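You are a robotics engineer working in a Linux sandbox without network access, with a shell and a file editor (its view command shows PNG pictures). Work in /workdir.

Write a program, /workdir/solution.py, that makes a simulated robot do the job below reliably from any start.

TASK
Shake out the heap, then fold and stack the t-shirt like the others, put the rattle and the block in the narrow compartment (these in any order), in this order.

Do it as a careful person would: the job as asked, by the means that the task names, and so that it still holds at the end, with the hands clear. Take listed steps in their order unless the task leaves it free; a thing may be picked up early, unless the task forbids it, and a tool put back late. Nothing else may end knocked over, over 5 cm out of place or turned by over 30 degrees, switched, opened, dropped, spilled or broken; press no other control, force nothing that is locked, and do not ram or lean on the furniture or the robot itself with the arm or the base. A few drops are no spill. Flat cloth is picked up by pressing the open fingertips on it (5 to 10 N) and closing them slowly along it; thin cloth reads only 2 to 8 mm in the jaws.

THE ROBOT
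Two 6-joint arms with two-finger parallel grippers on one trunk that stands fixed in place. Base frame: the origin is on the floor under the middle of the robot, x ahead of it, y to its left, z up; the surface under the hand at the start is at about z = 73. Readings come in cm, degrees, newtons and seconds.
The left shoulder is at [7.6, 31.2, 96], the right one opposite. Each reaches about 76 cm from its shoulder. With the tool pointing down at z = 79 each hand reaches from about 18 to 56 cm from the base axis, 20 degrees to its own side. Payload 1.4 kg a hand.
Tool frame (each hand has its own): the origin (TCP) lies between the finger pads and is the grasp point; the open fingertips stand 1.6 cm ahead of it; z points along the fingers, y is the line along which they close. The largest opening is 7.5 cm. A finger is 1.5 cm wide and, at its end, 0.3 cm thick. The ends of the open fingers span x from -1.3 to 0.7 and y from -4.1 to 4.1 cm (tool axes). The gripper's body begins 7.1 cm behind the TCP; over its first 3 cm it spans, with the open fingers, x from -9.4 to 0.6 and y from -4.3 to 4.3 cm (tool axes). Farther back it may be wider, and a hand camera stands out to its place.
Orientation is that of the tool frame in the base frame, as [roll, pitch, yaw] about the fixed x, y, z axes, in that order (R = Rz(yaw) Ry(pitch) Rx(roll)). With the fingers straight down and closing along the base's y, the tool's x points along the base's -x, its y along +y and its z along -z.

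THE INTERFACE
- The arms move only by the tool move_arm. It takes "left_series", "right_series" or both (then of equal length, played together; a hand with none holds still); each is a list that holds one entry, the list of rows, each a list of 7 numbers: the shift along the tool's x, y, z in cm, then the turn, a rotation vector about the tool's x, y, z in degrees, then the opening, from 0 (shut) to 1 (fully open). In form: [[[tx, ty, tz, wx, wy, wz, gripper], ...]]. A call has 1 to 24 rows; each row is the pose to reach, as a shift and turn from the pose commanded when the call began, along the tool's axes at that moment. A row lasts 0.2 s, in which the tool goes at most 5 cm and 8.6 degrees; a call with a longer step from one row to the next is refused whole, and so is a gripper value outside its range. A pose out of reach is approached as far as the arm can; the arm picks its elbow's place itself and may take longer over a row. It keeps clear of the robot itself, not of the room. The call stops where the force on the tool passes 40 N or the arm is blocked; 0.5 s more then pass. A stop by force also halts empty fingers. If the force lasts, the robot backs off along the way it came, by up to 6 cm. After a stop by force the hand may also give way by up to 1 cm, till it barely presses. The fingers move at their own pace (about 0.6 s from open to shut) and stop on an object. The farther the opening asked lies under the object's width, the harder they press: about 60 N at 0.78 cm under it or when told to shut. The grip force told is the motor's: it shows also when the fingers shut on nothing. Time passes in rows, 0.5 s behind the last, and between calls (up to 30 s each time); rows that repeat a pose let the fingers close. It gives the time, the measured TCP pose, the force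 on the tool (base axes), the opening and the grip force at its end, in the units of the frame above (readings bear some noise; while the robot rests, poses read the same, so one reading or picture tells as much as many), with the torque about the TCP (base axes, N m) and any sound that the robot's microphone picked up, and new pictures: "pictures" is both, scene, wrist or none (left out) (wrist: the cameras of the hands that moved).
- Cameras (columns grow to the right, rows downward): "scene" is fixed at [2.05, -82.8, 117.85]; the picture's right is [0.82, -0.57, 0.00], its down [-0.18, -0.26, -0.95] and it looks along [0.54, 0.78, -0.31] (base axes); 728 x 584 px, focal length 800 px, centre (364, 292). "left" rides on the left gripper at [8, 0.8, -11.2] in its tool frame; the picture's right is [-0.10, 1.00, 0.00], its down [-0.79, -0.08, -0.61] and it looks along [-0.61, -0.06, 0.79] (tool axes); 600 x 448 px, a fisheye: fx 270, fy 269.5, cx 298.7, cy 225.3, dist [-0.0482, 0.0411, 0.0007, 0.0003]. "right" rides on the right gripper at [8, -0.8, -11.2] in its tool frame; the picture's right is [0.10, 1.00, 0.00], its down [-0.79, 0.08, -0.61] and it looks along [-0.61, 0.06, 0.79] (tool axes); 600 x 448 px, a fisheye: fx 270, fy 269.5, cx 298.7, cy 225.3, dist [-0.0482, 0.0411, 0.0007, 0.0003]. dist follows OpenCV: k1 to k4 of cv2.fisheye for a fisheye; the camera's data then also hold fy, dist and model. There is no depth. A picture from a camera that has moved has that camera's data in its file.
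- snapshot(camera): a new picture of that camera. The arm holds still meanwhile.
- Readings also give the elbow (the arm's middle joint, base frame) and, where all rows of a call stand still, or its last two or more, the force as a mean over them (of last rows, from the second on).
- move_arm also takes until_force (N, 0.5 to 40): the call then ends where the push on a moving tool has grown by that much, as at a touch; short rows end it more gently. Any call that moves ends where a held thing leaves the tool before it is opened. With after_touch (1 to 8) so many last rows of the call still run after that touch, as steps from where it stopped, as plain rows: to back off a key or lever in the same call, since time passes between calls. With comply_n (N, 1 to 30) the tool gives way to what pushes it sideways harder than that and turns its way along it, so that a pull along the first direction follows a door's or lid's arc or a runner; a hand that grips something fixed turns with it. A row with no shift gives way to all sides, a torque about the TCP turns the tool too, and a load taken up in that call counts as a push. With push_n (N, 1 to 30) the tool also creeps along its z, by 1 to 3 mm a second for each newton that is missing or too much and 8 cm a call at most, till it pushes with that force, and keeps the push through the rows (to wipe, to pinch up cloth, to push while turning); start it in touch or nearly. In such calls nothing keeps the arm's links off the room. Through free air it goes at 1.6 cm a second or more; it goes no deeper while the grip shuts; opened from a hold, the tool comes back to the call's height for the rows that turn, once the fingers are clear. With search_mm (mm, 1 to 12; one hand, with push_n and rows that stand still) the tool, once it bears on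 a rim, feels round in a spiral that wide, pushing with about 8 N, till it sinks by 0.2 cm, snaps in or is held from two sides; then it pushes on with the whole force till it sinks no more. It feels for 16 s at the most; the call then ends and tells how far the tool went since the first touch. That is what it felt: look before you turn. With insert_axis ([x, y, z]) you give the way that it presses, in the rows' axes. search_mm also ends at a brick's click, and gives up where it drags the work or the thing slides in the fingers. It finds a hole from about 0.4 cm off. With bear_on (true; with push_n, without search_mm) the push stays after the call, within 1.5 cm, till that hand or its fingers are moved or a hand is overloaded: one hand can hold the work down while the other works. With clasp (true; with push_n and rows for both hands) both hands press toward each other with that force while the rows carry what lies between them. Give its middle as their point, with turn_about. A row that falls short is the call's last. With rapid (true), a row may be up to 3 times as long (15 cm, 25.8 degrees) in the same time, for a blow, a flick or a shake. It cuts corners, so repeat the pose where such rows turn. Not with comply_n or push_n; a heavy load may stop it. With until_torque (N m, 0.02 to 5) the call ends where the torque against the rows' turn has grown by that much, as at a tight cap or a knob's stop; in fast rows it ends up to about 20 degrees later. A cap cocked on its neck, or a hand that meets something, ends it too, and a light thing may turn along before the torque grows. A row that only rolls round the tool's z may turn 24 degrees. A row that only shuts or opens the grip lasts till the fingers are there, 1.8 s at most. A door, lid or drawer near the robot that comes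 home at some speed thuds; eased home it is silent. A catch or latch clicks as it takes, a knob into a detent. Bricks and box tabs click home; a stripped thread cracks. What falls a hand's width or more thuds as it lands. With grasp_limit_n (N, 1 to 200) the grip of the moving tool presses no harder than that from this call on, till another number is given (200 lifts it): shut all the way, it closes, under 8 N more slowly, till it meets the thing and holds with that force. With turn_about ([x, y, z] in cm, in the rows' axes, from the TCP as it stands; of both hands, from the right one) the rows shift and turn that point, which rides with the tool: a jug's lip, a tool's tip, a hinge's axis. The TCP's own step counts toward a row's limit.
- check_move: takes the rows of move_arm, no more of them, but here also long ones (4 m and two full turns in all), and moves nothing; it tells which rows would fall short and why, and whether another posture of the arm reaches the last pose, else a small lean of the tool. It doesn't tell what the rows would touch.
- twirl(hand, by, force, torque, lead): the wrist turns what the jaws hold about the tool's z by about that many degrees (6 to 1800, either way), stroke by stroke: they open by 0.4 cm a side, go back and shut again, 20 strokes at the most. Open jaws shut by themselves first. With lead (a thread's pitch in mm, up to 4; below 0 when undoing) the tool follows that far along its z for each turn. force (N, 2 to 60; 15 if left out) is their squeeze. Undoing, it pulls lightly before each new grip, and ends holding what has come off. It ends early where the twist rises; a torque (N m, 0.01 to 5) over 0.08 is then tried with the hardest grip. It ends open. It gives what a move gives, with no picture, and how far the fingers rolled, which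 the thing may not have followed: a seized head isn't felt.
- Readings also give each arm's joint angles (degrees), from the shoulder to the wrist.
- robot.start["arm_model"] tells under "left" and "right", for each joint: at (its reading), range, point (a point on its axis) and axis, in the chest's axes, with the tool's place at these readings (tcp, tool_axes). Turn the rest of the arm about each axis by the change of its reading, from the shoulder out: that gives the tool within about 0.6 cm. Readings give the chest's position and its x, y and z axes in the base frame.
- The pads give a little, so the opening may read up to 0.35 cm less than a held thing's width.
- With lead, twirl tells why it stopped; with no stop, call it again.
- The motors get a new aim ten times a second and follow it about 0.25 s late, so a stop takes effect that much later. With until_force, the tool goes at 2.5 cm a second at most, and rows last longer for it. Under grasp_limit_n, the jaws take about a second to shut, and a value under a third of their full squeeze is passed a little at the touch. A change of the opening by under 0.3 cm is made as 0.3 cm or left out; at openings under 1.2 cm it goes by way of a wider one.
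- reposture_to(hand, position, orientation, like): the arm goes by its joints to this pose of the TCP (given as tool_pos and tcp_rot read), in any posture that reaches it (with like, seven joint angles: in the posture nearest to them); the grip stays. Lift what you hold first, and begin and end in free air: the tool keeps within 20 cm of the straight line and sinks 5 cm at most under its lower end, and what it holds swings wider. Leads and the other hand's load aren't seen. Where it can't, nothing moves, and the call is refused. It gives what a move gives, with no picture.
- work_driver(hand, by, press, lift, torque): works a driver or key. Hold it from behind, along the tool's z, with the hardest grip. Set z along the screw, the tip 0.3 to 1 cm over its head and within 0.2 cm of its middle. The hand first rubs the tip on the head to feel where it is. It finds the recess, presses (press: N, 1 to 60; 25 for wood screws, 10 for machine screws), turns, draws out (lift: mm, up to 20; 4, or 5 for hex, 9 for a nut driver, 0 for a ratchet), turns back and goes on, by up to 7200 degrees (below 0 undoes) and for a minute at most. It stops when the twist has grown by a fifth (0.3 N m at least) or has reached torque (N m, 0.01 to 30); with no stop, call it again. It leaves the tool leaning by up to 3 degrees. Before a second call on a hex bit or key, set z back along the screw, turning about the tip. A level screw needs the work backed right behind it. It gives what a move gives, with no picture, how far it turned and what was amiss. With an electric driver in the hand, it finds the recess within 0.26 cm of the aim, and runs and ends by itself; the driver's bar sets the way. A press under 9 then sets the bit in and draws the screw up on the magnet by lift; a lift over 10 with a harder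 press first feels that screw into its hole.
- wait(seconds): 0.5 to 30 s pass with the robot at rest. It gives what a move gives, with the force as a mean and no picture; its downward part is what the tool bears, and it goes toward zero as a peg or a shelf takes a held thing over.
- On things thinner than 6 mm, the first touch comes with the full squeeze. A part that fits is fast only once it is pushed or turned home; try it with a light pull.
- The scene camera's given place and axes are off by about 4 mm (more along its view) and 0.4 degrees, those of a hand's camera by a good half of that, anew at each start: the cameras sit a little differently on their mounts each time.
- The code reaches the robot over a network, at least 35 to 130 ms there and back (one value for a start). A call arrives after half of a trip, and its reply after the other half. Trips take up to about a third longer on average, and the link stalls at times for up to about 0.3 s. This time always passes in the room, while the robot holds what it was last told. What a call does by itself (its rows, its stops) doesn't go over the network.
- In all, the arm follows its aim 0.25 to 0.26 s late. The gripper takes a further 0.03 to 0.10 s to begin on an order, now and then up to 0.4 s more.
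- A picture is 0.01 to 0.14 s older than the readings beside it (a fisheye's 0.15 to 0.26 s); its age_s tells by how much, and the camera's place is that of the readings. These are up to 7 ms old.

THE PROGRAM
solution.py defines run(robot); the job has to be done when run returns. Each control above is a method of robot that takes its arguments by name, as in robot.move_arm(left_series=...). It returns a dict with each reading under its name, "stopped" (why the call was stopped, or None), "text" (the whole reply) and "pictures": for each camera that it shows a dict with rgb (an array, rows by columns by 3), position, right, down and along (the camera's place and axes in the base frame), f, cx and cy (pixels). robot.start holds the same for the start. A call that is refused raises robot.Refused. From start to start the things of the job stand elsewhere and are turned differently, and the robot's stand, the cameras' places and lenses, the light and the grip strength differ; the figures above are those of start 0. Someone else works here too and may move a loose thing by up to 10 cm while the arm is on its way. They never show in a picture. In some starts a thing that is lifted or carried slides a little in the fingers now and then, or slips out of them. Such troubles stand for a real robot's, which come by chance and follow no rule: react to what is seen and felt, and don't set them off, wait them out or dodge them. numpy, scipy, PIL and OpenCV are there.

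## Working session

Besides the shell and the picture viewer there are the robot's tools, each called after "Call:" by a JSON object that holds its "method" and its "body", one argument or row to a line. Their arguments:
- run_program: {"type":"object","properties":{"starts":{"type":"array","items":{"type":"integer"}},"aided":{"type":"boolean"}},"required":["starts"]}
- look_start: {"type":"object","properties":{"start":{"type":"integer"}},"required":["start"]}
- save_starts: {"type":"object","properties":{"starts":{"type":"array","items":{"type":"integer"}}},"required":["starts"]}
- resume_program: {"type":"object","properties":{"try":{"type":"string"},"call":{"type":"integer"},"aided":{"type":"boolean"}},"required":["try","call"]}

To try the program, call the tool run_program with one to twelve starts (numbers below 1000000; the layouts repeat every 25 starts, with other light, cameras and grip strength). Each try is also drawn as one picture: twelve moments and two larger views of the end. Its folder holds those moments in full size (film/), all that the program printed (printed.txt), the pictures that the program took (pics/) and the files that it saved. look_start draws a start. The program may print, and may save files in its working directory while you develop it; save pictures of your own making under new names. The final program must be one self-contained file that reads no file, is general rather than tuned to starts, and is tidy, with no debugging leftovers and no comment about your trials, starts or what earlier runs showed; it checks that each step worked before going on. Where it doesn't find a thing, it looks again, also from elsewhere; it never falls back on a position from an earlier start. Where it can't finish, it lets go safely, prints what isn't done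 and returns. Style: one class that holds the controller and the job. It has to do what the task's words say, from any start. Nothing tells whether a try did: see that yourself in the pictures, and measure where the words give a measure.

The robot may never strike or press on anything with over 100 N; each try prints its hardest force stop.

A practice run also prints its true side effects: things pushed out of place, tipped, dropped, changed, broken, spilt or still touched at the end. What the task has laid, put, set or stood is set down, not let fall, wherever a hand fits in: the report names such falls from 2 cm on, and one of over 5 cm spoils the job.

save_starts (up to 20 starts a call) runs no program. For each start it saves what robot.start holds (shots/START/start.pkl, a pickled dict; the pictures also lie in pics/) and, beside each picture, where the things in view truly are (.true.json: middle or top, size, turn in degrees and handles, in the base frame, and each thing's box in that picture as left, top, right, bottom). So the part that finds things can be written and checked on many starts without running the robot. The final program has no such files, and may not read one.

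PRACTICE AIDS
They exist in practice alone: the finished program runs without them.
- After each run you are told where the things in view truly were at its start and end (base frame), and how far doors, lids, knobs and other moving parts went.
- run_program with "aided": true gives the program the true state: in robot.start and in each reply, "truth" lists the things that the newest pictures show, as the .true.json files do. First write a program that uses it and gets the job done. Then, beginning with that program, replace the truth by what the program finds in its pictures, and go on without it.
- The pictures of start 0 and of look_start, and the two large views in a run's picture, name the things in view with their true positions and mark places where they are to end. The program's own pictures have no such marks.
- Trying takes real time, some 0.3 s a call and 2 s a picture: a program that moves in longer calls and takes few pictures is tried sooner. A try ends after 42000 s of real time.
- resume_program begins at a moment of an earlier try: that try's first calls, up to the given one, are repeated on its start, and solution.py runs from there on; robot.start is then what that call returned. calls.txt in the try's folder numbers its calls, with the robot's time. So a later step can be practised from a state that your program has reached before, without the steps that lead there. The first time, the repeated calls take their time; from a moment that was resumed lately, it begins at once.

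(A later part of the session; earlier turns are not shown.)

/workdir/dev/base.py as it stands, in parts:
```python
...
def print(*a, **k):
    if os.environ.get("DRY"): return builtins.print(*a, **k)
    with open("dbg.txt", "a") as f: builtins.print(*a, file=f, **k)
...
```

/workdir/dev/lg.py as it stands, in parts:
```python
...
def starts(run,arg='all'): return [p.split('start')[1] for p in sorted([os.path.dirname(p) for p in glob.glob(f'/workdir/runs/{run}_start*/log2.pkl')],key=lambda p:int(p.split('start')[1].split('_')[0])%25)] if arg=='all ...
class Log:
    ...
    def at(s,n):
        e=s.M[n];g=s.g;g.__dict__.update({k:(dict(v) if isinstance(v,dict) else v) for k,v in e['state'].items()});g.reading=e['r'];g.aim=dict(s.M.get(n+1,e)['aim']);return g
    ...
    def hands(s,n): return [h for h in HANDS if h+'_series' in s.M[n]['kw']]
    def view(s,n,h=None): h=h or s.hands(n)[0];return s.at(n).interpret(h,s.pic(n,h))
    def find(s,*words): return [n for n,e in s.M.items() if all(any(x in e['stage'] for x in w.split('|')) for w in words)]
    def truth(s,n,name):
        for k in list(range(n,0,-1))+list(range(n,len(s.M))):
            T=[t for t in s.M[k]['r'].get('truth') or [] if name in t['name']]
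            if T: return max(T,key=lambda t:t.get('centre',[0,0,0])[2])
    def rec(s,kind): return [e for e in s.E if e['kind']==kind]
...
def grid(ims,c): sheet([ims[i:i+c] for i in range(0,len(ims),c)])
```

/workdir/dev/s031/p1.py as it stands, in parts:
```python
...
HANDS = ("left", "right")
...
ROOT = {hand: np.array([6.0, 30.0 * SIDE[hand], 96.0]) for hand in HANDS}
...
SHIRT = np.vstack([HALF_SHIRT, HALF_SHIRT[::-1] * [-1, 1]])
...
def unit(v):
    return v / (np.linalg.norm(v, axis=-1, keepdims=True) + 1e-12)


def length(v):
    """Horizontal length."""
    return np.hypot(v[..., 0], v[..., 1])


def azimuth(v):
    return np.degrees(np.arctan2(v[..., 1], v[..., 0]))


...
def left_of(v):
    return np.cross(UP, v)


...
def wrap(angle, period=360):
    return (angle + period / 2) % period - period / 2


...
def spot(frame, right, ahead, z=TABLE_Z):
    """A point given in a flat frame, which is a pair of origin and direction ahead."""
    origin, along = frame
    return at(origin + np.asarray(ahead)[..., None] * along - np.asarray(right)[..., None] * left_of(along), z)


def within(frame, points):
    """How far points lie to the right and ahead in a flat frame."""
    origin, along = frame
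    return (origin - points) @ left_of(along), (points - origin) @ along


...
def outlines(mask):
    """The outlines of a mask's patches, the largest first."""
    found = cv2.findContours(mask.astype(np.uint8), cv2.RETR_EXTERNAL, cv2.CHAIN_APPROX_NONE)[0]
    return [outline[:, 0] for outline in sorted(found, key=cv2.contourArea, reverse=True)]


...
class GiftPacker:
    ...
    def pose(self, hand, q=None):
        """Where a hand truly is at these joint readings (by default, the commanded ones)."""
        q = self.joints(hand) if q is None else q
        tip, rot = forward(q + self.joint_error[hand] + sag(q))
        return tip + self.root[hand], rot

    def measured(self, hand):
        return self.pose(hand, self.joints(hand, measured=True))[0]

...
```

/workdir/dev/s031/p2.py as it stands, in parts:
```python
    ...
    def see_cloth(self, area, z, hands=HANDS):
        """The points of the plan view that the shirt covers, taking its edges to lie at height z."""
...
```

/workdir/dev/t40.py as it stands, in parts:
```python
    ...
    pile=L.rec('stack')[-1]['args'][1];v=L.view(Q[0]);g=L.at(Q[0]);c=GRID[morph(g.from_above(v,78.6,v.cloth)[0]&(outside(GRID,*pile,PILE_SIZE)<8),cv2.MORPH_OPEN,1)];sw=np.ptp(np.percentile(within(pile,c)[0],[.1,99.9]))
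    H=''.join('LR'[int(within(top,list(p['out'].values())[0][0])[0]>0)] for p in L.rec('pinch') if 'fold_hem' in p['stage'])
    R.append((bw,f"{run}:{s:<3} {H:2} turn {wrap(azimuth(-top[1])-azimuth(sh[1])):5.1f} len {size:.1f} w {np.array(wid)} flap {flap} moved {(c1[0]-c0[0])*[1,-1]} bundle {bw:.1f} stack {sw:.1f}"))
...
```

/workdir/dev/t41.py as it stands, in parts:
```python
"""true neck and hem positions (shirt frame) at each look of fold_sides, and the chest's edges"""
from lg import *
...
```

```bash
cd /workdir/dev; cat > t42.py <<'EOF'
from lg import *
run,s=sys.argv[1].split(':');L=Log(run,s)
for n,e in L.M.items():
    if e['r']['stopped']:
        for k in range(n-3,n+5):
            e=L.M[k];g=L.at(k);r=e['r']
            print(k,'/'.join(e['stage'][-3:]),L.hands(k),g.measured('right'),r['right_force'],r['right_grip_width'],bool(r['stopped']),{a:b[0] for a,b in e['state']['toys'].items()})
        print(L.M[n]['state']['tray'],L.truth(n,'block'),L.truth(n,'rattle'))
EOF
python t42.py 031:120 | cut -c1-700
```

```text
169 pack_toy/carry_toy/look ['right'] [ -2.2 -57.5  83.7] [0.5, -0.4, -0.4] 7.5 False {'rattle': array([ 48.5, -42.9,  74.6]), 'block': array([ -2.8, -57.8,  74.9])}
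170 pack_toy/carry_toy/take_toy ['right'] [ -3.7 -57.9  78.9] [0.1, 0.6, 1.0] 6.8 False {'rattle': array([ 48.5, -42.9,  74.6]), 'block': array([ -3.9, -57.8,  74.9])}
171 carry_toy/take_toy/settle ['right'] [ -3.6 -57.7  78.6] [0.1, 0.3, -0.4] 6.8 False {'rattle': array([ 48.5, -42.9,  74.6]), 'block': array([ -3.9, -57.8,  74.9])}
172 carry_toy/take_toy/shift ['right'] [ -4.  -57.8  74.2] [-0.8, -0.1, 1.2] 6.8 True {'rattle': array([ 48.5, -42.9,  74.6]), 'block': array([ -3.9, -57.8,  74.9])}
173 let_go/shift ['left'] [ -4.  -57.8  74.2] [0.8, 0.7, 1.5] 6.8 False {'rattle': array([ 48.5, -42.9,  74.6]), 'block': array([ -3.9, -57.8,  74.9])}
174 let_go/shift ['right'] [ -3.9 -57.8  81.7] [0.9, -0.3, -0.9] 6.8 False {'rattle': array([ 48.5, -42.9,  74.6]), 'block': array([ -3.9, -57.8,  74.9])}
175 let_go/shift ['left', 'right'] [ -3.7 -57.7  88.6] [-0.4, -0.5, -1.8] 6.8 False {'rattle': array([ 48.5, -42.9,  74.6]), 'block': array([ -3.9, -57.8,  74.9])}
176 carry_toy/reach/travel ['left', 'right'] [ -3.5 -57.7  83.8] [-0.6, -1.5, 0.9] 7.5 False {'rattle': array([ 48.5, -42.9,  74.6]), 'block': array([ -3.9, -57.8,  74.9])}
(array([ 36.5, -37.7,   0. ]), array([ 1. , -0.2, -0. ])) {'name': 'block', 'centre': [-2.8, -57.7, 74.9], 'size': [3.8, 3.8, 3.8], 'yaw': -160.0, 'tilt': 0, 'foot_top_z': [73.0, 76.8]} {'name': 'rattle', 'centre': [48.6, -43.1, 75.2], 'size': [11.4, 3.8, 3.3], 'yaw': 78.0, 'tilt': 0, 'foot_top_z': [73.6, 76.9]}
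```

```bash
cd /workdir/dev; cat pk.py | head -20; python pk.py 031 2 120:169:r 120:176:r 120:177:r 120:178:r 2>&1 | tail -3; cat > t43.py <<'EOF'
from lg import *
D=[]
for run in sys.argv[1].split(','):
  for s in starts(run):
    L=Log(run,s)
    for e in L.rec('take_toy'):
        name,hand,tip,rot=e['args'];ns=[n for n in L.find('look','carry_toy') if n<e['n']];n=ns[-1];t=L.truth(n,name)
        est=L.M[n+1]['state']['toys'][name];d=est[0]-t['centre'];before=L.M[n]['state']['toys'][name][0]-t['centre']
        if name=='block': D.append((abs(d@rot[:,1]),f"{run}:{s} {n} {hand} across {d@rot[:,1]:.1f} along {d@unit(left_of(rot[:,1])):.1f} before {before@rot[:,1]:.1f} yaw {wrap(azimuth(est[1])-t['yaw'],90):.0f} jaw yaw {wrap(azimuth(rot[:,1])-t['yaw'],90):.0f} lean {np.degrees(np.arccos(-rot[2,2])):.0f} {e['out']}"))
D.sort();print(len(D));[print(d[1]) for d in D[::-1][:14]]
EOF
python t43.py 029,030,031
```

```text
"""pk.py RUN cols start:n:cam[:f] ..."""
from lg import *
cols=int(sys.argv[2]);W=min(728,1920//cols);H=int(W*.77);ims=[];C={}
for a in sys.argv[3:]:
    s,i,c=a.split(':')[:3]
    if s not in C: C={s:Log(sys.argv[1],s)}
    try: im=C[s].pic(int(i),dict(l='left',r='right',s='scene')[c])['rgb']
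    except Exception: im=np.zeros((400,600,3),np.uint8)
    if c!='s' and a.count(':')==2: im=im[:310,100:500]
    im=cv2.resize(im,(W,H),interpolation=cv2.INTER_AREA if im.shape[1]>W else cv2.INTER_CUBIC);cv2.putText(im,a,(4,16),0,.55,(255,0,0),2);ims.append(im)
grid(ims,cols)
84
030:115 147 right across -0.8 along -0.5 before -0.6 yaw -1 jaw yaw -1 lean 8 True
030:103 14 left across -0.7 along 0.2 before -0.3 yaw -1 jaw yaw -1 lean 8 True
031:108 185 right across -0.6 along -0.3 before -0.3 yaw -1 jaw yaw -1 lean 8 True
031:124 171 left across 0.6 along 0.1 before 0.5 yaw 0 jaw yaw 0 lean 1 True
030:100 191 left across 0.6 along 0.1 before 0.6 yaw 1 jaw yaw 1 lean 15 True
030:105 193 left across 0.5 along 0.2 before 0.3 yaw -1 jaw yaw -1 lean 15 True
031:113 14 right across 0.5 along -0.2 before 0.3 yaw 0 jaw yaw 0 lean 8 True
029:83 191 right across -0.4 along -0.4 before -0.4 yaw -0 jaw yaw -0 lean 8 True
030:107 170 right across -0.4 along -0.1 before -0.2 yaw -1 jaw yaw -1 lean 15 True
029:90 160 right across -0.4 along -0.2 before -0.6 yaw -0 jaw yaw -0 lean 8 True
030:103 168 right across -0.4 along -0.3 before 0.5 yaw -0 jaw yaw -0 lean 8 True
031:133 17 right across 0.4 along 0.4 before -0.1 yaw 0 jaw yaw 0 lean 15 True
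029:322 14 left across -0.4 along -0.4 before -0.4 yaw 1 jaw yaw 1 lean 8 True
030:100 208 right across -0.4 along -0.2 before 0.1 yaw 0 jaw yaw 0 lean 8 True
```

View /tmp/v.png

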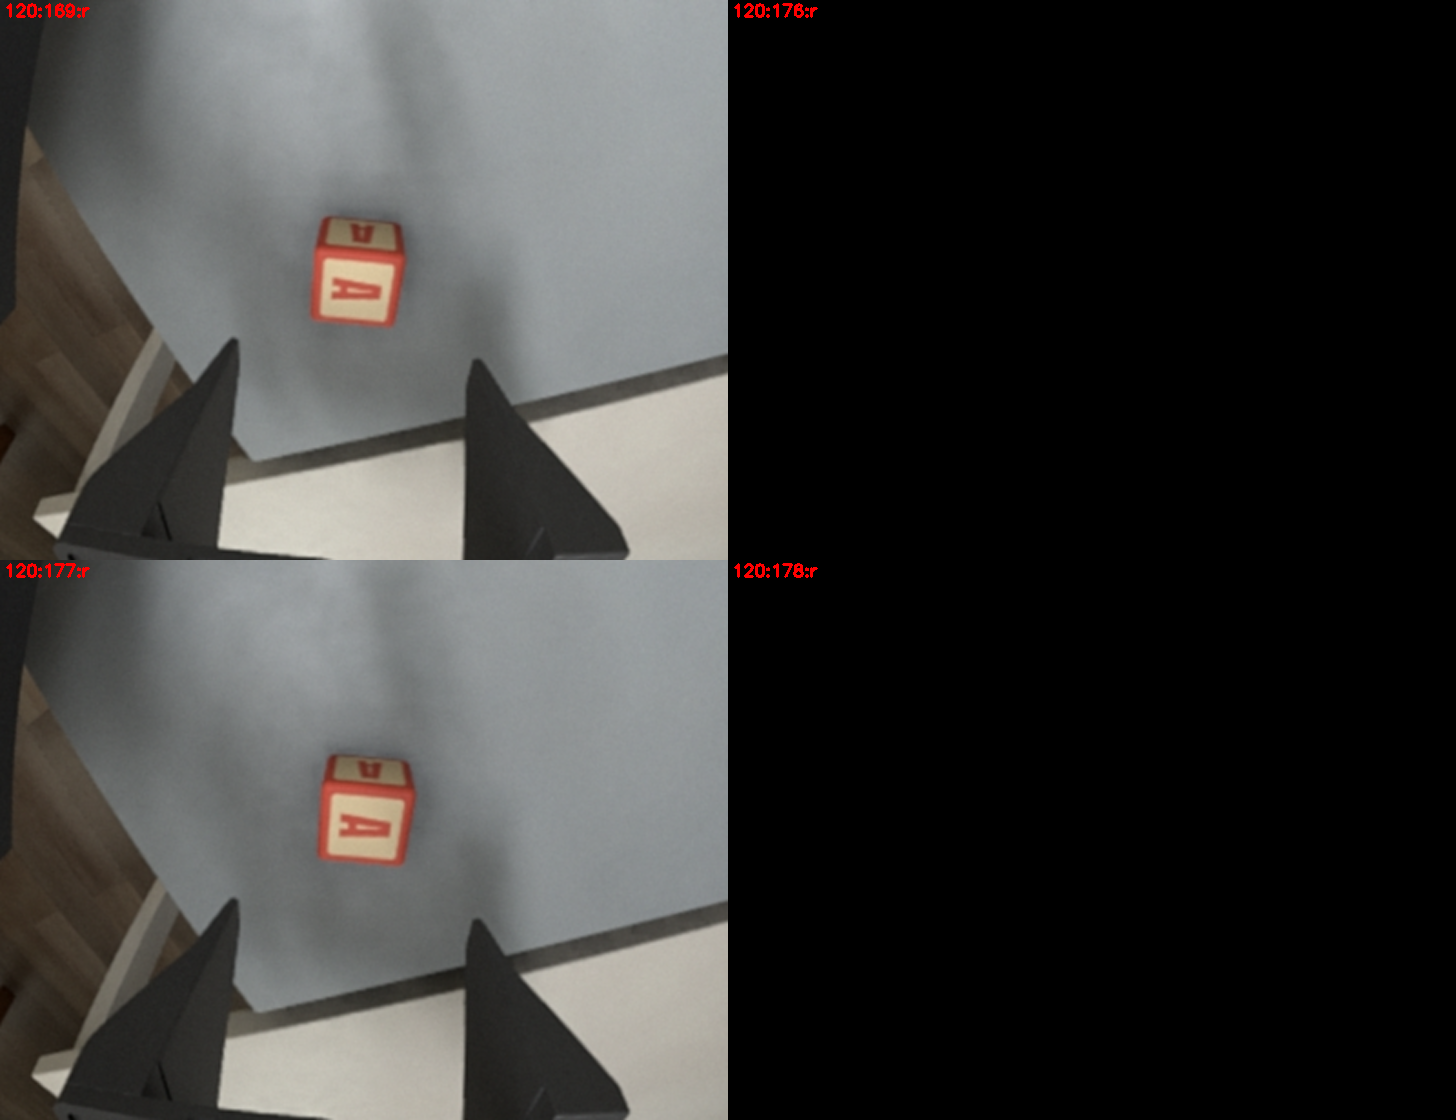

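```bash
cd /workdir/dev; cat > t42.py <<'EOF'
from lg import *
L=Log('031','120')
for k in range(169,186):
    e=L.M[k];g=L.at(k);r=e['r'];rows=e['kw'].get('right_series',[[[0]*7]])[0]
    print(k,'/'.join(e['stage'][-2:]),g.measured('right'),g.pose('right')[0],r['right_force'],r['right_grip_width'],len(rows),np.array(rows[-1]),np.array(r['right_joint angles']),{a:b[0] for a,b in e['state']['toys'].items()}['block'])
print(np.array(L.M[172]['kw']['right_series'][0]))
print({k:v for k,v in L.M[172]['r'].items() if k not in('pictures','truth') and 'left' not in k})
EOF
python t42.py | cut -c1-1500; grep -n -A3 "^172\|^ *172" ../runs/031_start120/calls.txt | cut -c1-400
```

```text
169 carry_toy/look [ -2.2 -57.5  83.7] [ -2.2 -57.5  83.6] [0.5, -0.4, -0.4] 7.5 1 [ 0. -0. -0.  0.  0.  0.  1.] [-108.8   11.4    0.   122.    41.4   96.7   53.2] [ -2.8 -57.8  74.9]
170 carry_toy/take_toy [ -3.7 -57.9  78.9] [ -3.6 -57.7  78.6] [0.1, 0.6, 1.0] 6.8 2 [-0.7 -0.3  5.1 -0.1 -0.1 -0.1  0.9] [-111.3   18.9    0.   125.1   30.2   96.5   50.9] [ -3.9 -57.8  74.9]
171 take_toy/settle [ -3.6 -57.7  78.6] [ -3.6 -57.6  78.3] [0.1, 0.3, -0.4] 6.8 1 [ 0.1 -0.1  0.3 -0.   0.  -0.   0.9] [-111.3   19.2    0.   125.7   29.4   96.5   50.9] [ -3.9 -57.8  74.9]
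172 take_toy/shift [ -4.  -57.8  74.2] [ -4.  -57.8  74.2] [-0.8, -0.1, 1.2] 6.8 5 [ 0.3  0.   4.9 -0.1 -0.1  0.   0.9] [-111.8   26.9    0.   127.7   19.6   96.5   50.4] [ -3.9 -57.8  74.9]
173 let_go/shift [ -4.  -57.8  74.2] [ -4.  -57.8  74.2] [0.8, 0.7, 1.5] 6.8 1 [0 0 0 0 0 0 0] [-111.8   26.9    0.   127.7   19.6   96.5   50.4] [ -3.9 -57.8  74.9]
174 let_go/shift [ -3.9 -57.8  81.7] [ -4.  -57.8  82. ] [0.9, -0.3, -0.9] 6.8 4 [-1.1  0.  -7.7  0.1  0.1 -0.   0.9] [-111.6   15.4    0.   122.2   36.9   96.5   50.7] [ -3.9 -57.8  74.9]
175 let_go/shift [ -3.7 -57.7  88.6] [ -4.  -57.8  89. ] [-0.4, -0.5, -1.8] 6.8 2 [-1.   0.  -6.9  0.1  0.1 -0.   0.9] [-111.4    8.4    0.   113.5   52.8   96.5   50.9] [ -3.9 -57.8  74.9]
176 reach/travel [ -3.5 -57.7  83.8] [ -3.2 -57.6  83.6] [-0.6, -1.5, 0.9] 7.5 2 [ 1.6  0.   5.2 -0.3  0.3 -0.   1. ] [-111.2   12.2    0.   120.8   41.2   96.1   51.2] [ -3.9 -57.8  74.9]
177 carry_toy/look [ -3.4 -57.7  83.7] [ -3.2 -57.6  83.6] [0.1, -0.3, 0.3] 7.5 1 [ 0. -0.  0.  0.  0.  0.  1.] [-111.    12.2    0.   121.    41.2   96.2   51.3] [ -3.9 -57.8  74.9]
178 carry_toy/take_toy [ -3.6 -57.8  78.8] [ -3.5 -57.8  78.6] [-0.5, 0.4, 0.4] 6.8 2 [ 0.4  0.1  4.9 -0.2 -0.1 -0.7  0.9] [-111.2   19.1    0.   125.3   29.8   96.2   50.3] [ -3.7 -57.8  74.9]
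179 take_toy/settle [ -3.6 -57.8  78.6] [ -3.4 -57.7  78.5] [-0.1, -0.2, 0.1] 6.8 1 [ 0.1 -0.1  0.1  0.   0.  -0.   0.9] [-111.2   19.1    0.   125.6   29.5   96.2   50.4] [ -3.7 -57.8  74.9]
180 take_toy/shift [ -3.8 -57.9  74.1] [ -3.8 -57.8  73.5] [0.3, 0.1, 11.2] 6.79 5 [ 0.3  0.   4.9 -0.1 -0.1  0.   0.9] [-111.6   27.1    0.   127.6   19.5   96.2   50. ] [ -3.7 -57.8  74.9]
181 take_toy/jaws [ -3.9 -57.8  74.1] [ -3.8 -57.8  73.5] [1.3, 1.1, 5.8] 3.71 1 [-0. -0. -0.  0.  0.  0.  0.] [-111.7   27.     0.   127.7   19.6   96.2   49.9] [ -3.7 -57.8  74.9]
182 take_toy/shift [ -3.7 -57.6  81.1] [ -3.8 -57.8  81.5] [0.2, -0.2, -1.3] 3.71 4 [-1.1  0.  -7.8  0.1  0.1 -0.   0. ] [-111.6   15.9    0.   123.    35.8   96.2   50.2] [ -3.7 -57.8  74.9]
183 carry_toy/travel [ 50.5 -34.1  85.4] [ 50.6 -34.1  85.4] [-0.3, 0.2, -0.1] 3.71 21 [  57.1   -6.   -12.5  -23.6    0.8 -160.6    0. ] [-5.1 42.6  0.  70.5 57.9 89.  -5.6] [ -3.7 -57.8  74.9]
184 carry_toy/set_down [ 50.7 -34.   79. ] [ 50.6 -34.1  78.8] [0.2, 0.3, 0.6] 3.71 3 [ 0.9 -0.   6.6  0.  -0.  -0.   0. ] [-5.  47.5  0.  76.8 46.9 89.  -5.6] [ 50.4 -34.1  75.5]
185 set_down/settle [ 50.4 -34.1  78.7] [ 50.5 -34.1  78.5] [0.9, 0.5, 0.0] 3.71 1 [ 0.1 -0.1  0.3 -0.   0.  -0.   0. ] [-5.2 47.4  0.  77.7 46.3 89.  -5.6] [ 50.4 -34.1  75.5]
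[[ 0.   0.1  1.  -0.  -0.   0.   0.9]
 [ 0.   0.1  2.  -0.  -0.   0.   0.9]
 [ 0.1  0.1  3.  -0.  -0.   0.   0.9]
 [ 0.2  0.1  3.9 -0.1 -0.   0.   0.9]
 [ 0.3  0.   4.9 -0.1 -0.1  0.   0.9]]
{'stopped': 'stopped in row 5 (right hand): the force on the tool passed its limit at 40 N (the readings are from after the stop); the commanded pose is now the measured one', 'clock': 376.0, 'right_tool_pos': [-3.6, -57.97, 75.53], 'right_tcp_rot': [179.7, 8.7, 17.4], 'right_force': [-0.8, -0.1, 1.2], 'right_wrist_torque': [-0.04, -0.01, -0.01], 'right_grip_width': 6.8, 'right_grip_force': 0.0, 'right_joint angles': [-111.8, 26.9, 0.0, 127.7, 19.6, 96.5, 50.4], 'right_elbow': [0.8, -43.01, 119.49], "right joints allow a turn about the tool's z of": [60.0, -180.0], 'chest position': [0.0, 0.0, 96.02], 'chest axes': [[1.0, 0.0, 0.0], [0.0, 1.0, 0.0], [0.0, 0.0, 1.0]], 'stops so far': '1, the hardest at 40 N', 'stopped in row 5 (right hand)': 'the force on the tool passed its limit at 40 N (the readings are from after the stop); the commanded pose is now the measured one'}
172:172 376.0 s move_arm
173-173 376.9 s move_arm
174-174 378.4 s move_arm
175-175 379.5 s move_arm
```

```bash
cd /workdir/dev; cat > t44.py <<'EOF'
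from lg import *
D=[]
for run in sys.argv[1].split(','):
  for s in starts(run):
    L=Log(run,s)
    for e in L.rec('take_toy'):
        name,hand,tip,rot=e['args'];n=[n for n in L.find('take_toy','jaws') if n<=e['n']][-1]-1;g=L.at(n);r=g.reading
        D.append((r[hand+'_force'][2],f"{run}:{s} {n} {name} {hand} reach {length(tip-ROOT[hand]):.0f} want {tip[2]:.2f} cmd {g.pose(hand)[0][2]:.2f} got {g.measured(hand)[2]:.2f} F {np.array(r[hand+'_force'])} lean {np.degrees(np.arccos(-rot[2,2])):.0f} {e['out']}"))
D.sort();print(len(D));[print(d[1]) for d in D[::-1][:12]]
EOF
python t44.py 029,030,031
```

```text
179
031:120 180 block right reach 30 want 73.65 cmd 73.52 got 74.12 F [ 0.3  0.1 11.2] lean 8 True
031:116 28 rattle right reach 33 want 73.35 cmd 73.10 got 73.65 F [ 0.5 -3.1  7.2] lean 36 True
031:120 151 rattle right reach 40 want 73.35 cmd 73.15 got 74.17 F [0.5 1.3 6.7] lean 8 True
029:83 214 rattle right reach 42 want 73.35 cmd 73.05 got 73.83 F [1.1 1.1 6. ] lean 8 True
030:108 179 rattle right reach 41 want 73.35 cmd 72.94 got 73.86 F [2.3 2.5 5.4] lean 8 True
031:133 184 rattle right reach 39 want 73.35 cmd 73.09 got 73.80 F [-0.3  2.   5.2] lean 8 True
031:113 161 rattle right reach 50 want 73.35 cmd 72.79 got 73.75 F [-1.6  5.4  5.2] lean 22 True
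031:108 210 rattle right reach 37 want 73.35 cmd 73.13 got 73.84 F [1.  1.9 5.2] lean 8 True
029:91 17 rattle right reach 43 want 73.35 cmd 73.07 got 73.55 F [-0.2  1.2  4.8] lean 36 True
029:85 177 block right reach 40 want 73.65 cmd 73.36 got 73.84 F [ 0.6 -0.1  4.6] lean 8 True
031:108 188 block right reach 42 want 73.65 cmd 73.20 got 73.75 F [0.7 0.1 4.4] lean 8 True
031:133 164 block right reach 43 want 73.65 cmd 73.19 got 73.68 F [-0.5  0.6  3.8] lean 8 True
```

```bash
cd /workdir/dev; python t40.py 030,031; python fv.py 031 123,124,116,144,126,120
```

```text
031:144 R  turn   4.2 len 41.3 w [17.8 17.9 17.8 18.  17.4] flap [3.9 5.9] moved [-3.9  2.8] bundle 21.4 stack 18.7
031:123 R  turn  10.4 len 41.7 w [19.5 20.1 20.3 19.8 18.5] flap [2.9 6.1] moved [-6.3  1.7] bundle 21.0 stack 21.5
031:124 R  turn   6.8 len 41.6 w [16.3 16.3 15.8 16.1 16.6] flap [3.1 4.3] moved [-0.4  0.1] bundle 20.5 stack 21.5
031:113    turn   2.9 len 39.7 w [17.  16.5 16.5 17.2 17.5] flap [5.1 1.9] moved [-0.7  0.1] bundle 19.4 stack 19.8
030:114 R  turn   4.1 len 39.8 w [17.  16.7 16.3 15.8 15.7] flap [2.5 5.1] moved [-0.7 -0.2] bundle 19.4 stack 19.6
030:103 R  turn   4.3 len 40.6 w [16.3 16.  16.8 18.3 17.5] flap [4.2 5. ] moved [0.  0.2] bundle 19.0 stack 19.0
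030:111 R  turn   3.3 len 40.4 w [17.4 16.7 16.5 17.2 16.1] flap [5.  5.6] moved [-0.9  0.4] bundle 18.9 stack 19.8
031:126 LR turn   4.6 len 38.8 w [17.9 17.5 17.3 16.6 15.5] flap [6.8 3.5] moved [-0.6  2.4] bundle 18.7 stack 19.8
030:105 R  turn   4.5 len 40.4 w [17.3 17.2 17.1 17.1 15.6] flap [2.3 7.6] moved [0.3 0. ] bundle 18.2 stack 18.9
031:110 L  turn  -0.5 len 38.1 w [17.  16.6 15.5 15.  15.3] flap [7.8 2.9] moved [0.2 0. ] bundle 18.1 stack 20.2
030:104    turn  -1.2 len 38.7 w [17.4 16.9 16.4 17.3 18. ] flap [6.1 2.1] moved [-0.3 -0.2] bundle 18.1 stack 19.8
031:120 R  turn   6.8 len 40.2 w [16.5 16.5 16.6 16.5 16.5] flap [3.1 6. ] moved [-3.1  1. ] bundle 17.8 stack 18.6
031:116    turn   0.9 len 39.9 w [15.8 15.6 16.3 16.8 17.7] flap [2.2 1.5] moved [-0.1  0.3] bundle 17.7 stack 18.6
030:112 R  turn   3.0 len 39.7 w [15.6 15.8 16.3 17.1 16.3] flap [4.1 6.5] moved [-0.   0.1] bundle 17.7 stack 19.2
030:118 RL turn   0.8 len 38.7 w [16.1 16.3 16.9 17.1 16.3] flap [5.4 7.2] moved [ 0.2 -0.1] bundle 17.7 stack 19.2
030:107 R  turn   3.5 len 39.4 w [16.2 15.1 15.8 16.1 15.7] flap [5.4 5.8] moved [-0.2 -0. ] bundle 17.6 stack 18.5
031:133 L  turn  -0.7 len 38.2 w [17.3 16.6 16.  14.6 13.7] flap [6.  2.5] moved [-0.6 -0.6] bundle 17.6 stack 19.0
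031:121 R  turn   4.7 len 40.3 w [16.6 16.3 15.8 15.  14.3] flap [3.7 7.3] moved [-0.5 -0.3] bundle 17.4 stack 17.4
030:117 R  turn   4.4 len 39.7 w [16.5 16.5 16.5 16.5 16.8] flap [3.5 6.3] moved [-0.9 -0.2] bundle 17.3 stack 18.7
031:108 R  turn   4.1 len 41.2 w [17.4 16.6 15.4 15.6 15.1] flap [3.4 6.9] moved [-0.8  0.8] bundle 17.2 stack 18.3
031:127 R  turn   3.6 len 40.3 w [17.  17.1 17.  15.8 15.1] flap [3.  5.2] moved [ 0.7 -0.1] bundle 17.2 stack 18.4
030:100 RL turn   3.1 len 38.9 w [16.3 16.5 17.  16.8 15.3] flap [5.4 6.3] moved [0.3 1. ] bundle 17.1 stack 18.7
030:115 R  turn   6.7 len 40.8 w [16.2 16.4 16.3 14.9 14.9] flap [4.5 4.2] moved [0.1 0.4] bundle 17.0 stack 19.5
```

View /tmp/v.png

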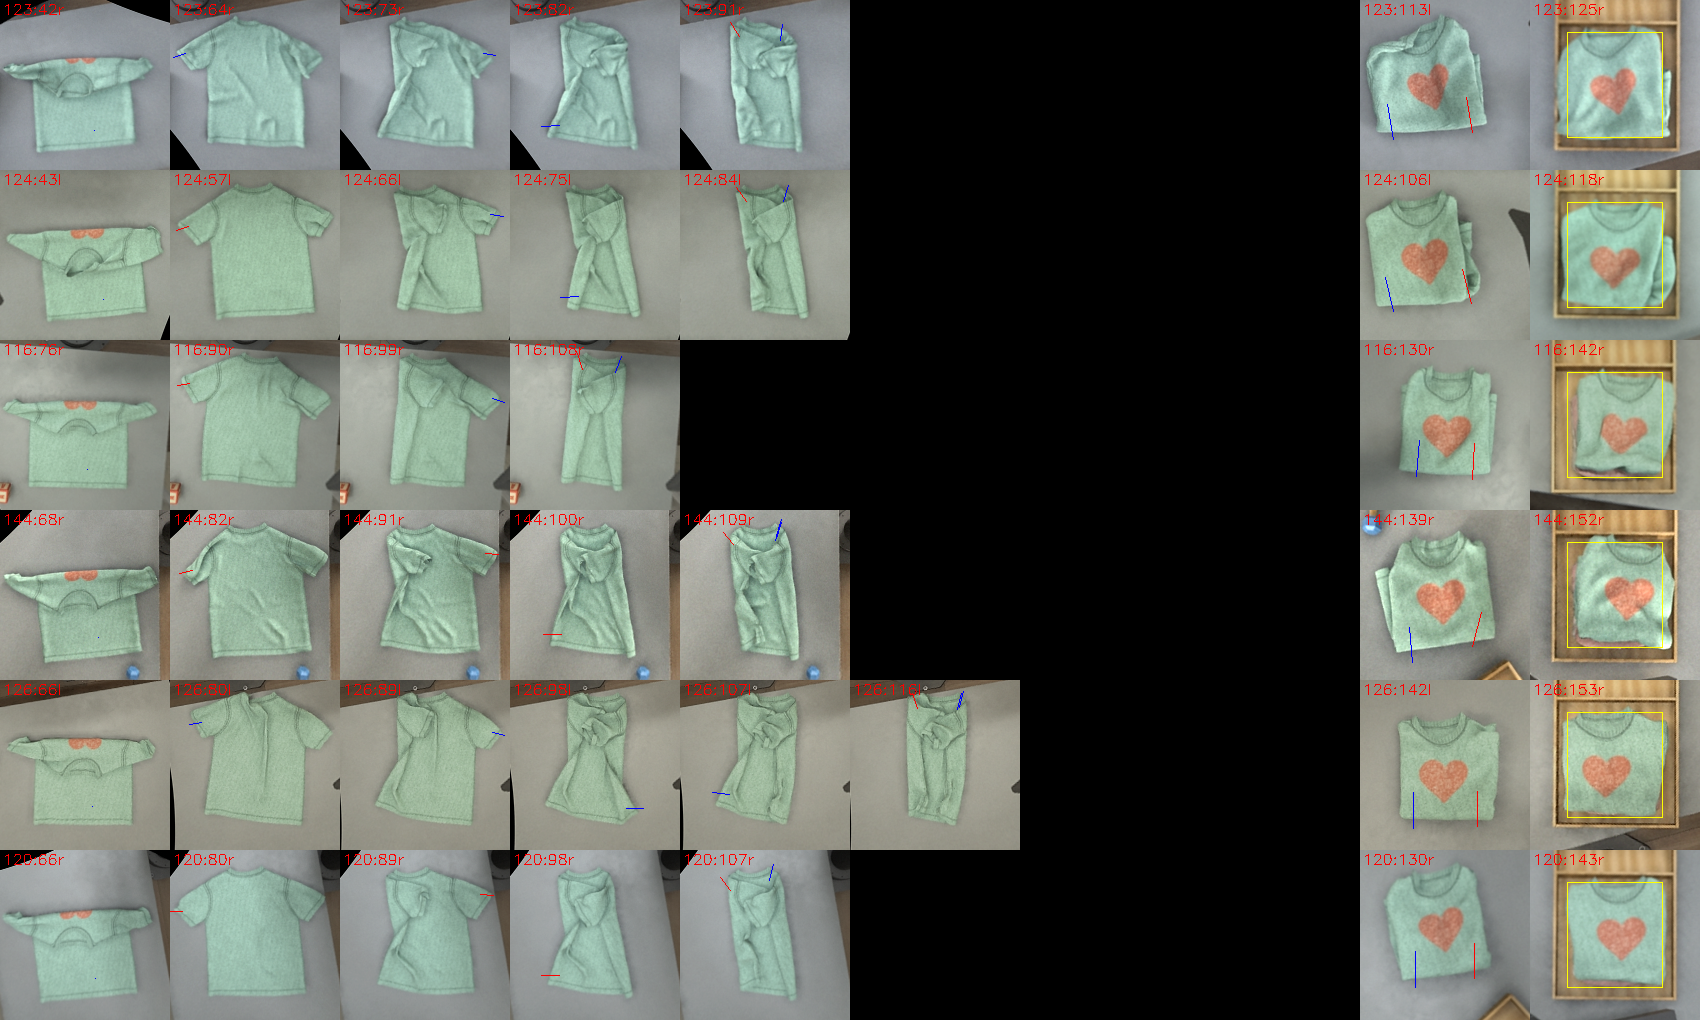

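```bash
cd /workdir/dev; cat t39.py; python t39.py 031; cat > t45.py <<'EOF'
"""strip and bundle in the same frame, with the strip's outline on both"""
from lg import *
ims=[]
for a in sys.argv[1:]:
    run,s=a.split(':');L=Log(run,s);A=[e for e in L.rec('axis') if 'fold' in e['stage']];B=[e for e in L.rec('axis') if 'stack' in e['stage']]
    top,size=A[-1]['out'];a,b=A[-1]['n'],B[0]['n'];fr=(spot(top,0,size/2),top[1])
    v=L.view(a);g=L.at(a);g.view_of=lambda *a:v;c=g.see_cloth(spot(top,*SHIRT.T),73.8)
    T=[p for p in L.rec('turn_over') if p['stage'][-1]=='fold'][-1]
    for n,z in ((a,73.8),(b,74.5)):
        im,px=L.top(n,fr,z,24,470);m=np.zeros(im.shape[:2],np.uint8)
        for p in c: cv2.circle(m,px(p),2,1,-1)
        cv2.polylines(im,outlines(m)[:1],True,(255,255,0),1)
        for h in HANDS: cv2.circle(im,px(T['args'][0][h][0]),3,(255,0,0),-1);cv2.circle(im,px(T['args'][1][h]),3,(0,0,255),-1)
        t=L.truth(n,'green')
        for p in t['own_corners']+[t['neck']]: cv2.circle(im,px(np.array(p)),3,(255,0,255),1)
        ims.append(im)
grid(ims,4)
EOF
python t45.py 031:124 031:123 031:144 030:114
```

```text
from lg import *
R=[]
for run in sys.argv[1].split(','):
  for s in starts(run):
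    L=Log(run,s);A=[e for e in L.rec('axis') if 'fold' in e['stage']];B=[e for e in L.rec('axis') if 'stack' in e['stage']]
    if not B: continue
    top,size=A[-1]['out'];T=[e for e in L.rec('turn_over')][-1];held,tg=T['args'][:2]
    cmd=np.mean([within(top,tg[h])[0]-within(top,held[h][0])[0] for h in HANDS])
    nk=lambda n:within(top,np.array(L.truth(n,'green')['neck']))[0]
    hm=lambda n:within(top,np.array(L.truth(n,'green')['own_corners'][:2]).mean(0))[0]
    v=L.view(A[-1]['n']);g=L.at(A[-1]['n']);g.view_of=lambda *a:v;x,y=within(top,g.see_cloth(spot(top,*SHIRT.T),73.8))
    mid=np.percentile(x[np.abs(y-size+8)<4],[.3,99.7]).mean()
    a,b=A[-1]['n'],B[0]['n'];R.append([cmd,nk(b)-nk(a),hm(b)-hm(a),mid,nk(b)-nk(a)-hm(b)+hm(a)-cmd,nk(b)-nk(a)-hm(b)+hm(a)-mid]);print(run,s,int(s)%25,np.array(R[-1]))
print(np.mean(R,0).round(2).tolist(),np.std(R,0).round(2).tolist())
031 126 1 [ 0.4 -0.8 -1.5 -0.1  0.2  0.7]
031 127 2 [ 0.9  1.2  0.4  0.4 -0.   0.4]
031 108 8 [ 1.1  0.6 -0.8  0.6  0.4  0.8]
031 133 8 [ 0.3  0.4 -0.  -0.1  0.1  0.5]
031 110 10 [0.7 1.2 0.1 0.2 0.4 0.9]
031 113 13 [ 0.9  1.1 -0.4  0.4  0.5  1.1]
031 116 16 [ 0.8  1.  -0.2  0.4  0.4  0.8]
031 144 19 [ 1.5  2.9 -3.4  1.   4.8  5.3]
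031 120 20 [ 1.6  1.8 -2.   1.1  2.2  2.7]
031 121 21 [ 0.9  0.4 -0.1  0.5 -0.5 -0. ]
031 123 23 [ 1.5  1.9 -4.   1.1  4.5  4.9]
031 124 24 [ 1.5  1.9 -0.3  1.   0.7  1.1]
[1.0, 1.13, -1.02, 0.54, 1.15, 1.6] [0.41, 0.92, 1.37, 0.42, 1.68, 1.68]
```

View /tmp/v.png

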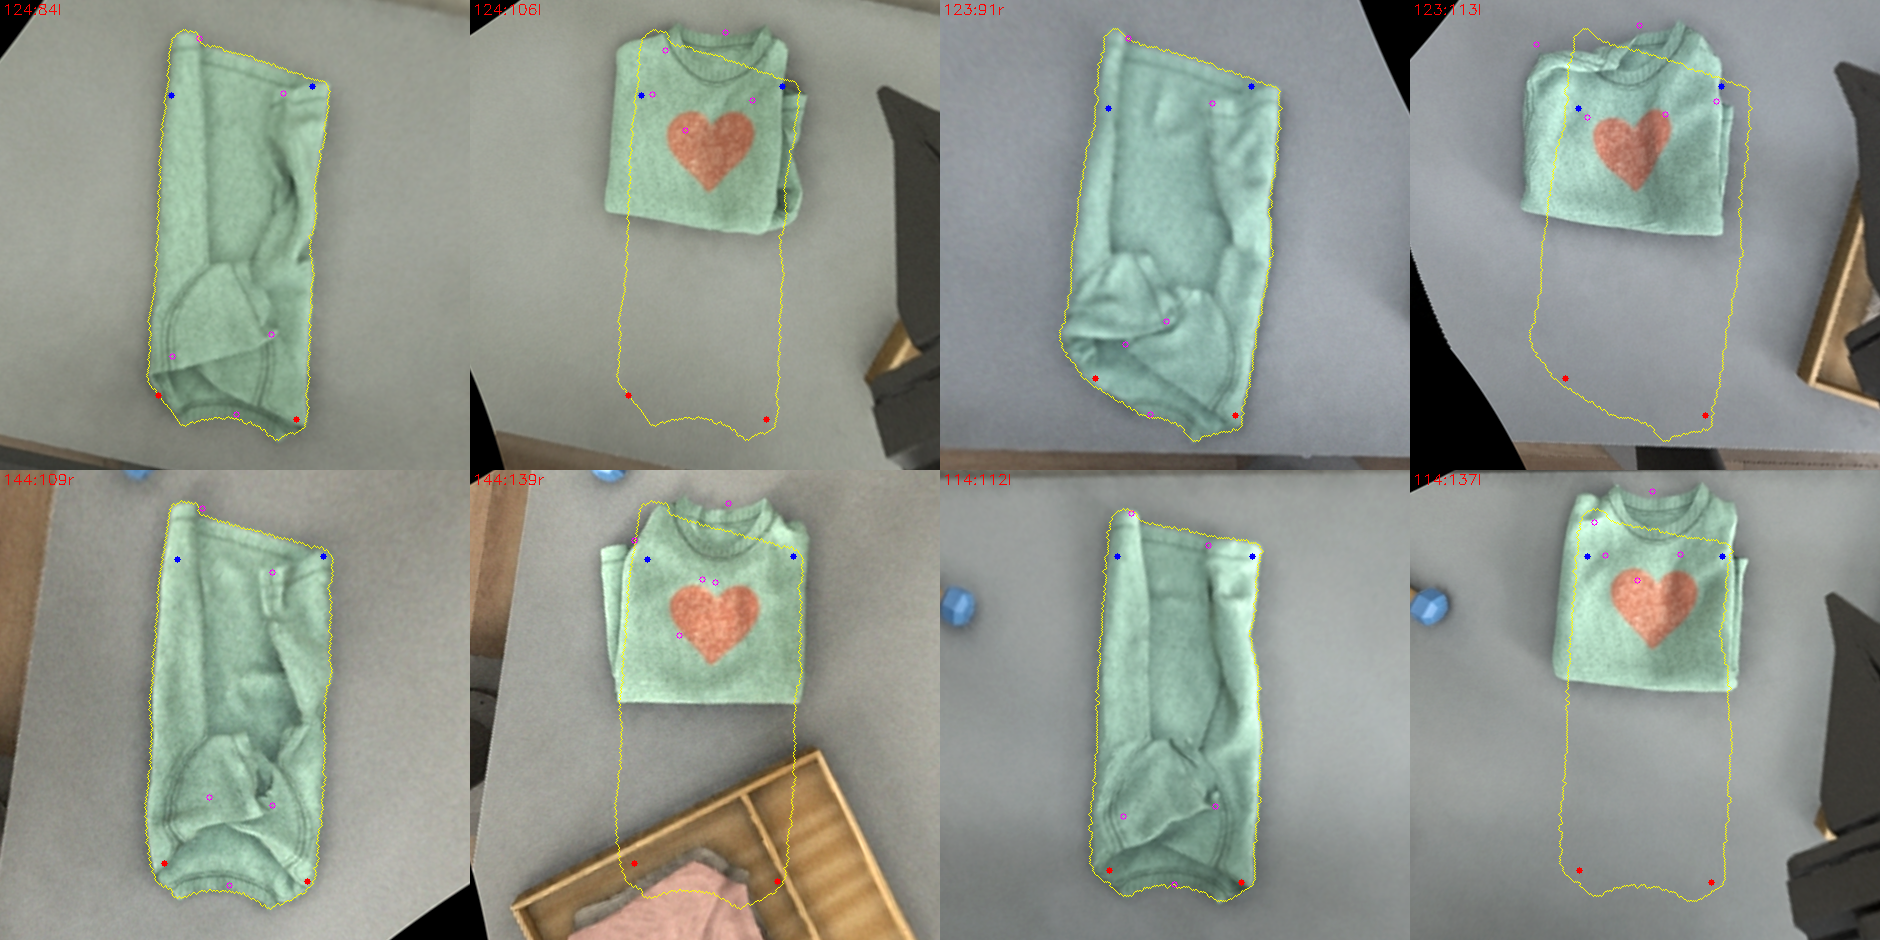

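```bash
cd /workdir/dev; cat > t46.py <<'EOF'
"""each hem fold: edge profiles before and after, in the shirt's frame about the chest's middle"""
from lg import *
for run in sys.argv[1].split(','):
  for s in starts(run):
    L=Log(run,s)
    if not L.rec('align'): continue
    sh=L.rec('align')[-1]['out'];looks=L.find('look','fold_sides');ns=[n for n in looks if n+1 not in looks and n>L.rec('align')[-1]['n']]
    def cloth(n,z=73.8): v=L.view(n);g=L.at(n);g.view_of=lambda *a:v;return g.see_cloth(spot(sh,*SHIRT.T),z)
    for p in [p for p in L.rec('turn_over') if 'fold_hem' in p['stage']]:
        try: a=max(n for n in ns if n<p['n']);b=min(n for n in ns if n>p['n'])
        except ValueError: continue
        (h,(tip,_)),=p['args'][0].items();tg=p['args'][1][h];x0,y0=within(sh,cloth(a));x1,y1=within(sh,cloth(b));m=x0[np.abs(y0-26)<3].mean();side=np.sign(within(sh,tip)[0]-m)
        P=lambda x,y,sd:np.array([np.max(sd*(x-m)[np.abs(y-l)<1.2],initial=0) for l in (3,8,14,20)])
        print(f"{run}:{s:<3} {'RL'[int(side>0)]}{h[0]} y{within(sh,tip)[1]:.0f} grip {side*(within(sh,tip)[0]-m):.1f} to {side*(within(sh,tg)[0]-m):.1f} {P(x0,y0,side)}->{P(x1,y1,side)} other {P(x0,y0,-side)[[0,2]]}->{P(x1,y1,-side)[[0,2]]}")
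EOF
python t46.py 030,031 | sort -k2,2
```

```text
030:100 Ll y5 grip 12.7 to 3.4 [13.3 11.5  8.   7.8]->[8.1 8.4 8.7 8.2] other [5.9 8.1]->[6.4 8.6]
030:118 Ll y4 grip 12.3 to 3.2 [12.9 10.5  7.9  7.8]->[7.9 8.8 8.9 8.5] other [7.4 8.1]->[7.4 8.1]
031:126 Ll y5 grip 13.6 to 3.8 [14.4 12.3  9.1  8.7]->[9.  9.4 9.6 9.3] other [12.6  9.2]->[12.7  9.3]
031:110 Lr y5 grip 10.4 to 1.9 [11.2 10.5 10.   9.1]->[6.8 6.7 7.2 8.3] other [10.2  8.8]->[8.9 7.9]
031:133 Lr y4 grip 9.6 to 2.1 [10.2 10.1  9.5  9. ]->[6.3 6.7 7.6 8.7] other [9.4 8.4]->[7.4 7.5]
030:103 Rl y6 grip 13.2 to 3.8 [11.3 13.3  8.6  7.1]->[8.  8.7 9.1 7.8] other [10.   9.2]->[9.4 9. ]
030:107 Rl y6 grip 11.9 to 2.8 [11.5 11.9  8.1  7.2]->[7.1 7.8 7.8 7.8] other [8.7 8. ]->[8.4 8. ]
030:111 Rl y8 grip 12.9 to 3.5 [10.5 13.5 10.4  7.5]->[7.5 8.4 8.4 8.3] other [9.  8.7]->[8.  8.4]
030:114 Rl y5 grip 9.6 to 2.6 [10.5  9.9  9.   8. ]->[7.  6.9 7.7 8.5] other [9.9 9.1]->[8.5 8.5]
031:123 Rl y6 grip 13.1 to 3.2 [14.3 13.  10.5  9.3]->[ 8.3  8.9  9.5 10.2] other [12.1 10.8]->[10.5 10.2]
031:124 Rl y6 grip 10.4 to 1.6 [11.4 10.6  8.8  7.4]->[7.2 7.4 7.2 7.7] other [9.7 8.8]->[9.1 8.7]
031:126 Rl y7 grip 11.4 to 1.8 [12.9 11.8  9.4  8. ]->[6.3 6.7 7.6 8.4] other [8.9 9.4]->[8.8 9.6]
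031:127 Rl y6 grip 9.8 to 1.6 [11.  10.2  9.2  8.5]->[6.6 7.3 7.8 8.8] other [9.5 8.8]->[8.5 8.3]
030:100 Rr y7 grip 11.8 to 2.5 [13.  12.4  9.1  7.9]->[6.3 7.2 8.4 8.6] other [13.   7.9]->[13.   7.7]
030:105 Rr y6 grip 12.1 to 2.8 [13.4 12.1  8.5  8.1]->[6.7 7.8 8.5 8.7] other [9.3 8.9]->[9.1 8.8]
030:112 Rr y7 grip 12.3 to 3.0 [11.8 12.7  8.4  7.6]->[7.5 8.2 8.4 8.1] other [9.3 8.6]->[9.  8.6]
030:115 Rr y6 grip 9.5 to 2.5 [10.2  9.8  8.2  7.7]->[6.3 6.3 7.2 8.4] other [9.8 9.2]->[8.6 8.3]
030:117 Rr y5 grip 11.8 to 2.8 [12.8 11.3  7.7  7.9]->[7.3 8.  8.3 8.5] other [9.7 8.5]->[9.6 8.3]
030:118 Rr y5 grip 12.2 to 3.0 [13.3 11.5  7.8  7.9]->[7.8 8.4 8.6 8.7] other [12.7  7.7]->[12.4  7.5]
031:108 Rr y5 grip 10.0 to 2.1 [10.7 10.1  9.3  8.8]->[6.5 6.6 7.  7.6] other [10.3  9.5]->[8.5 8.5]
031:120 Rr y7 grip 12.1 to 2.4 [12.3 12.6 10.1  7.5]->[6.9 7.  7.7 8. ] other [11.1  9.7]->[9.5 9. ]
031:121 Rr y5 grip 10.6 to 1.7 [11.5 10.5  9.6  8.1]->[5.6 6.3 7.7 8.2] other [9.6 8.7]->[8.6 8.2]
031:144 Rr y7 grip 13.3 to 3.5 [13.7 13.7 11.6  9. ]->[8.4 8.6 9.  8.8] other [10.5  9.7]->[8.8 9. ]
```

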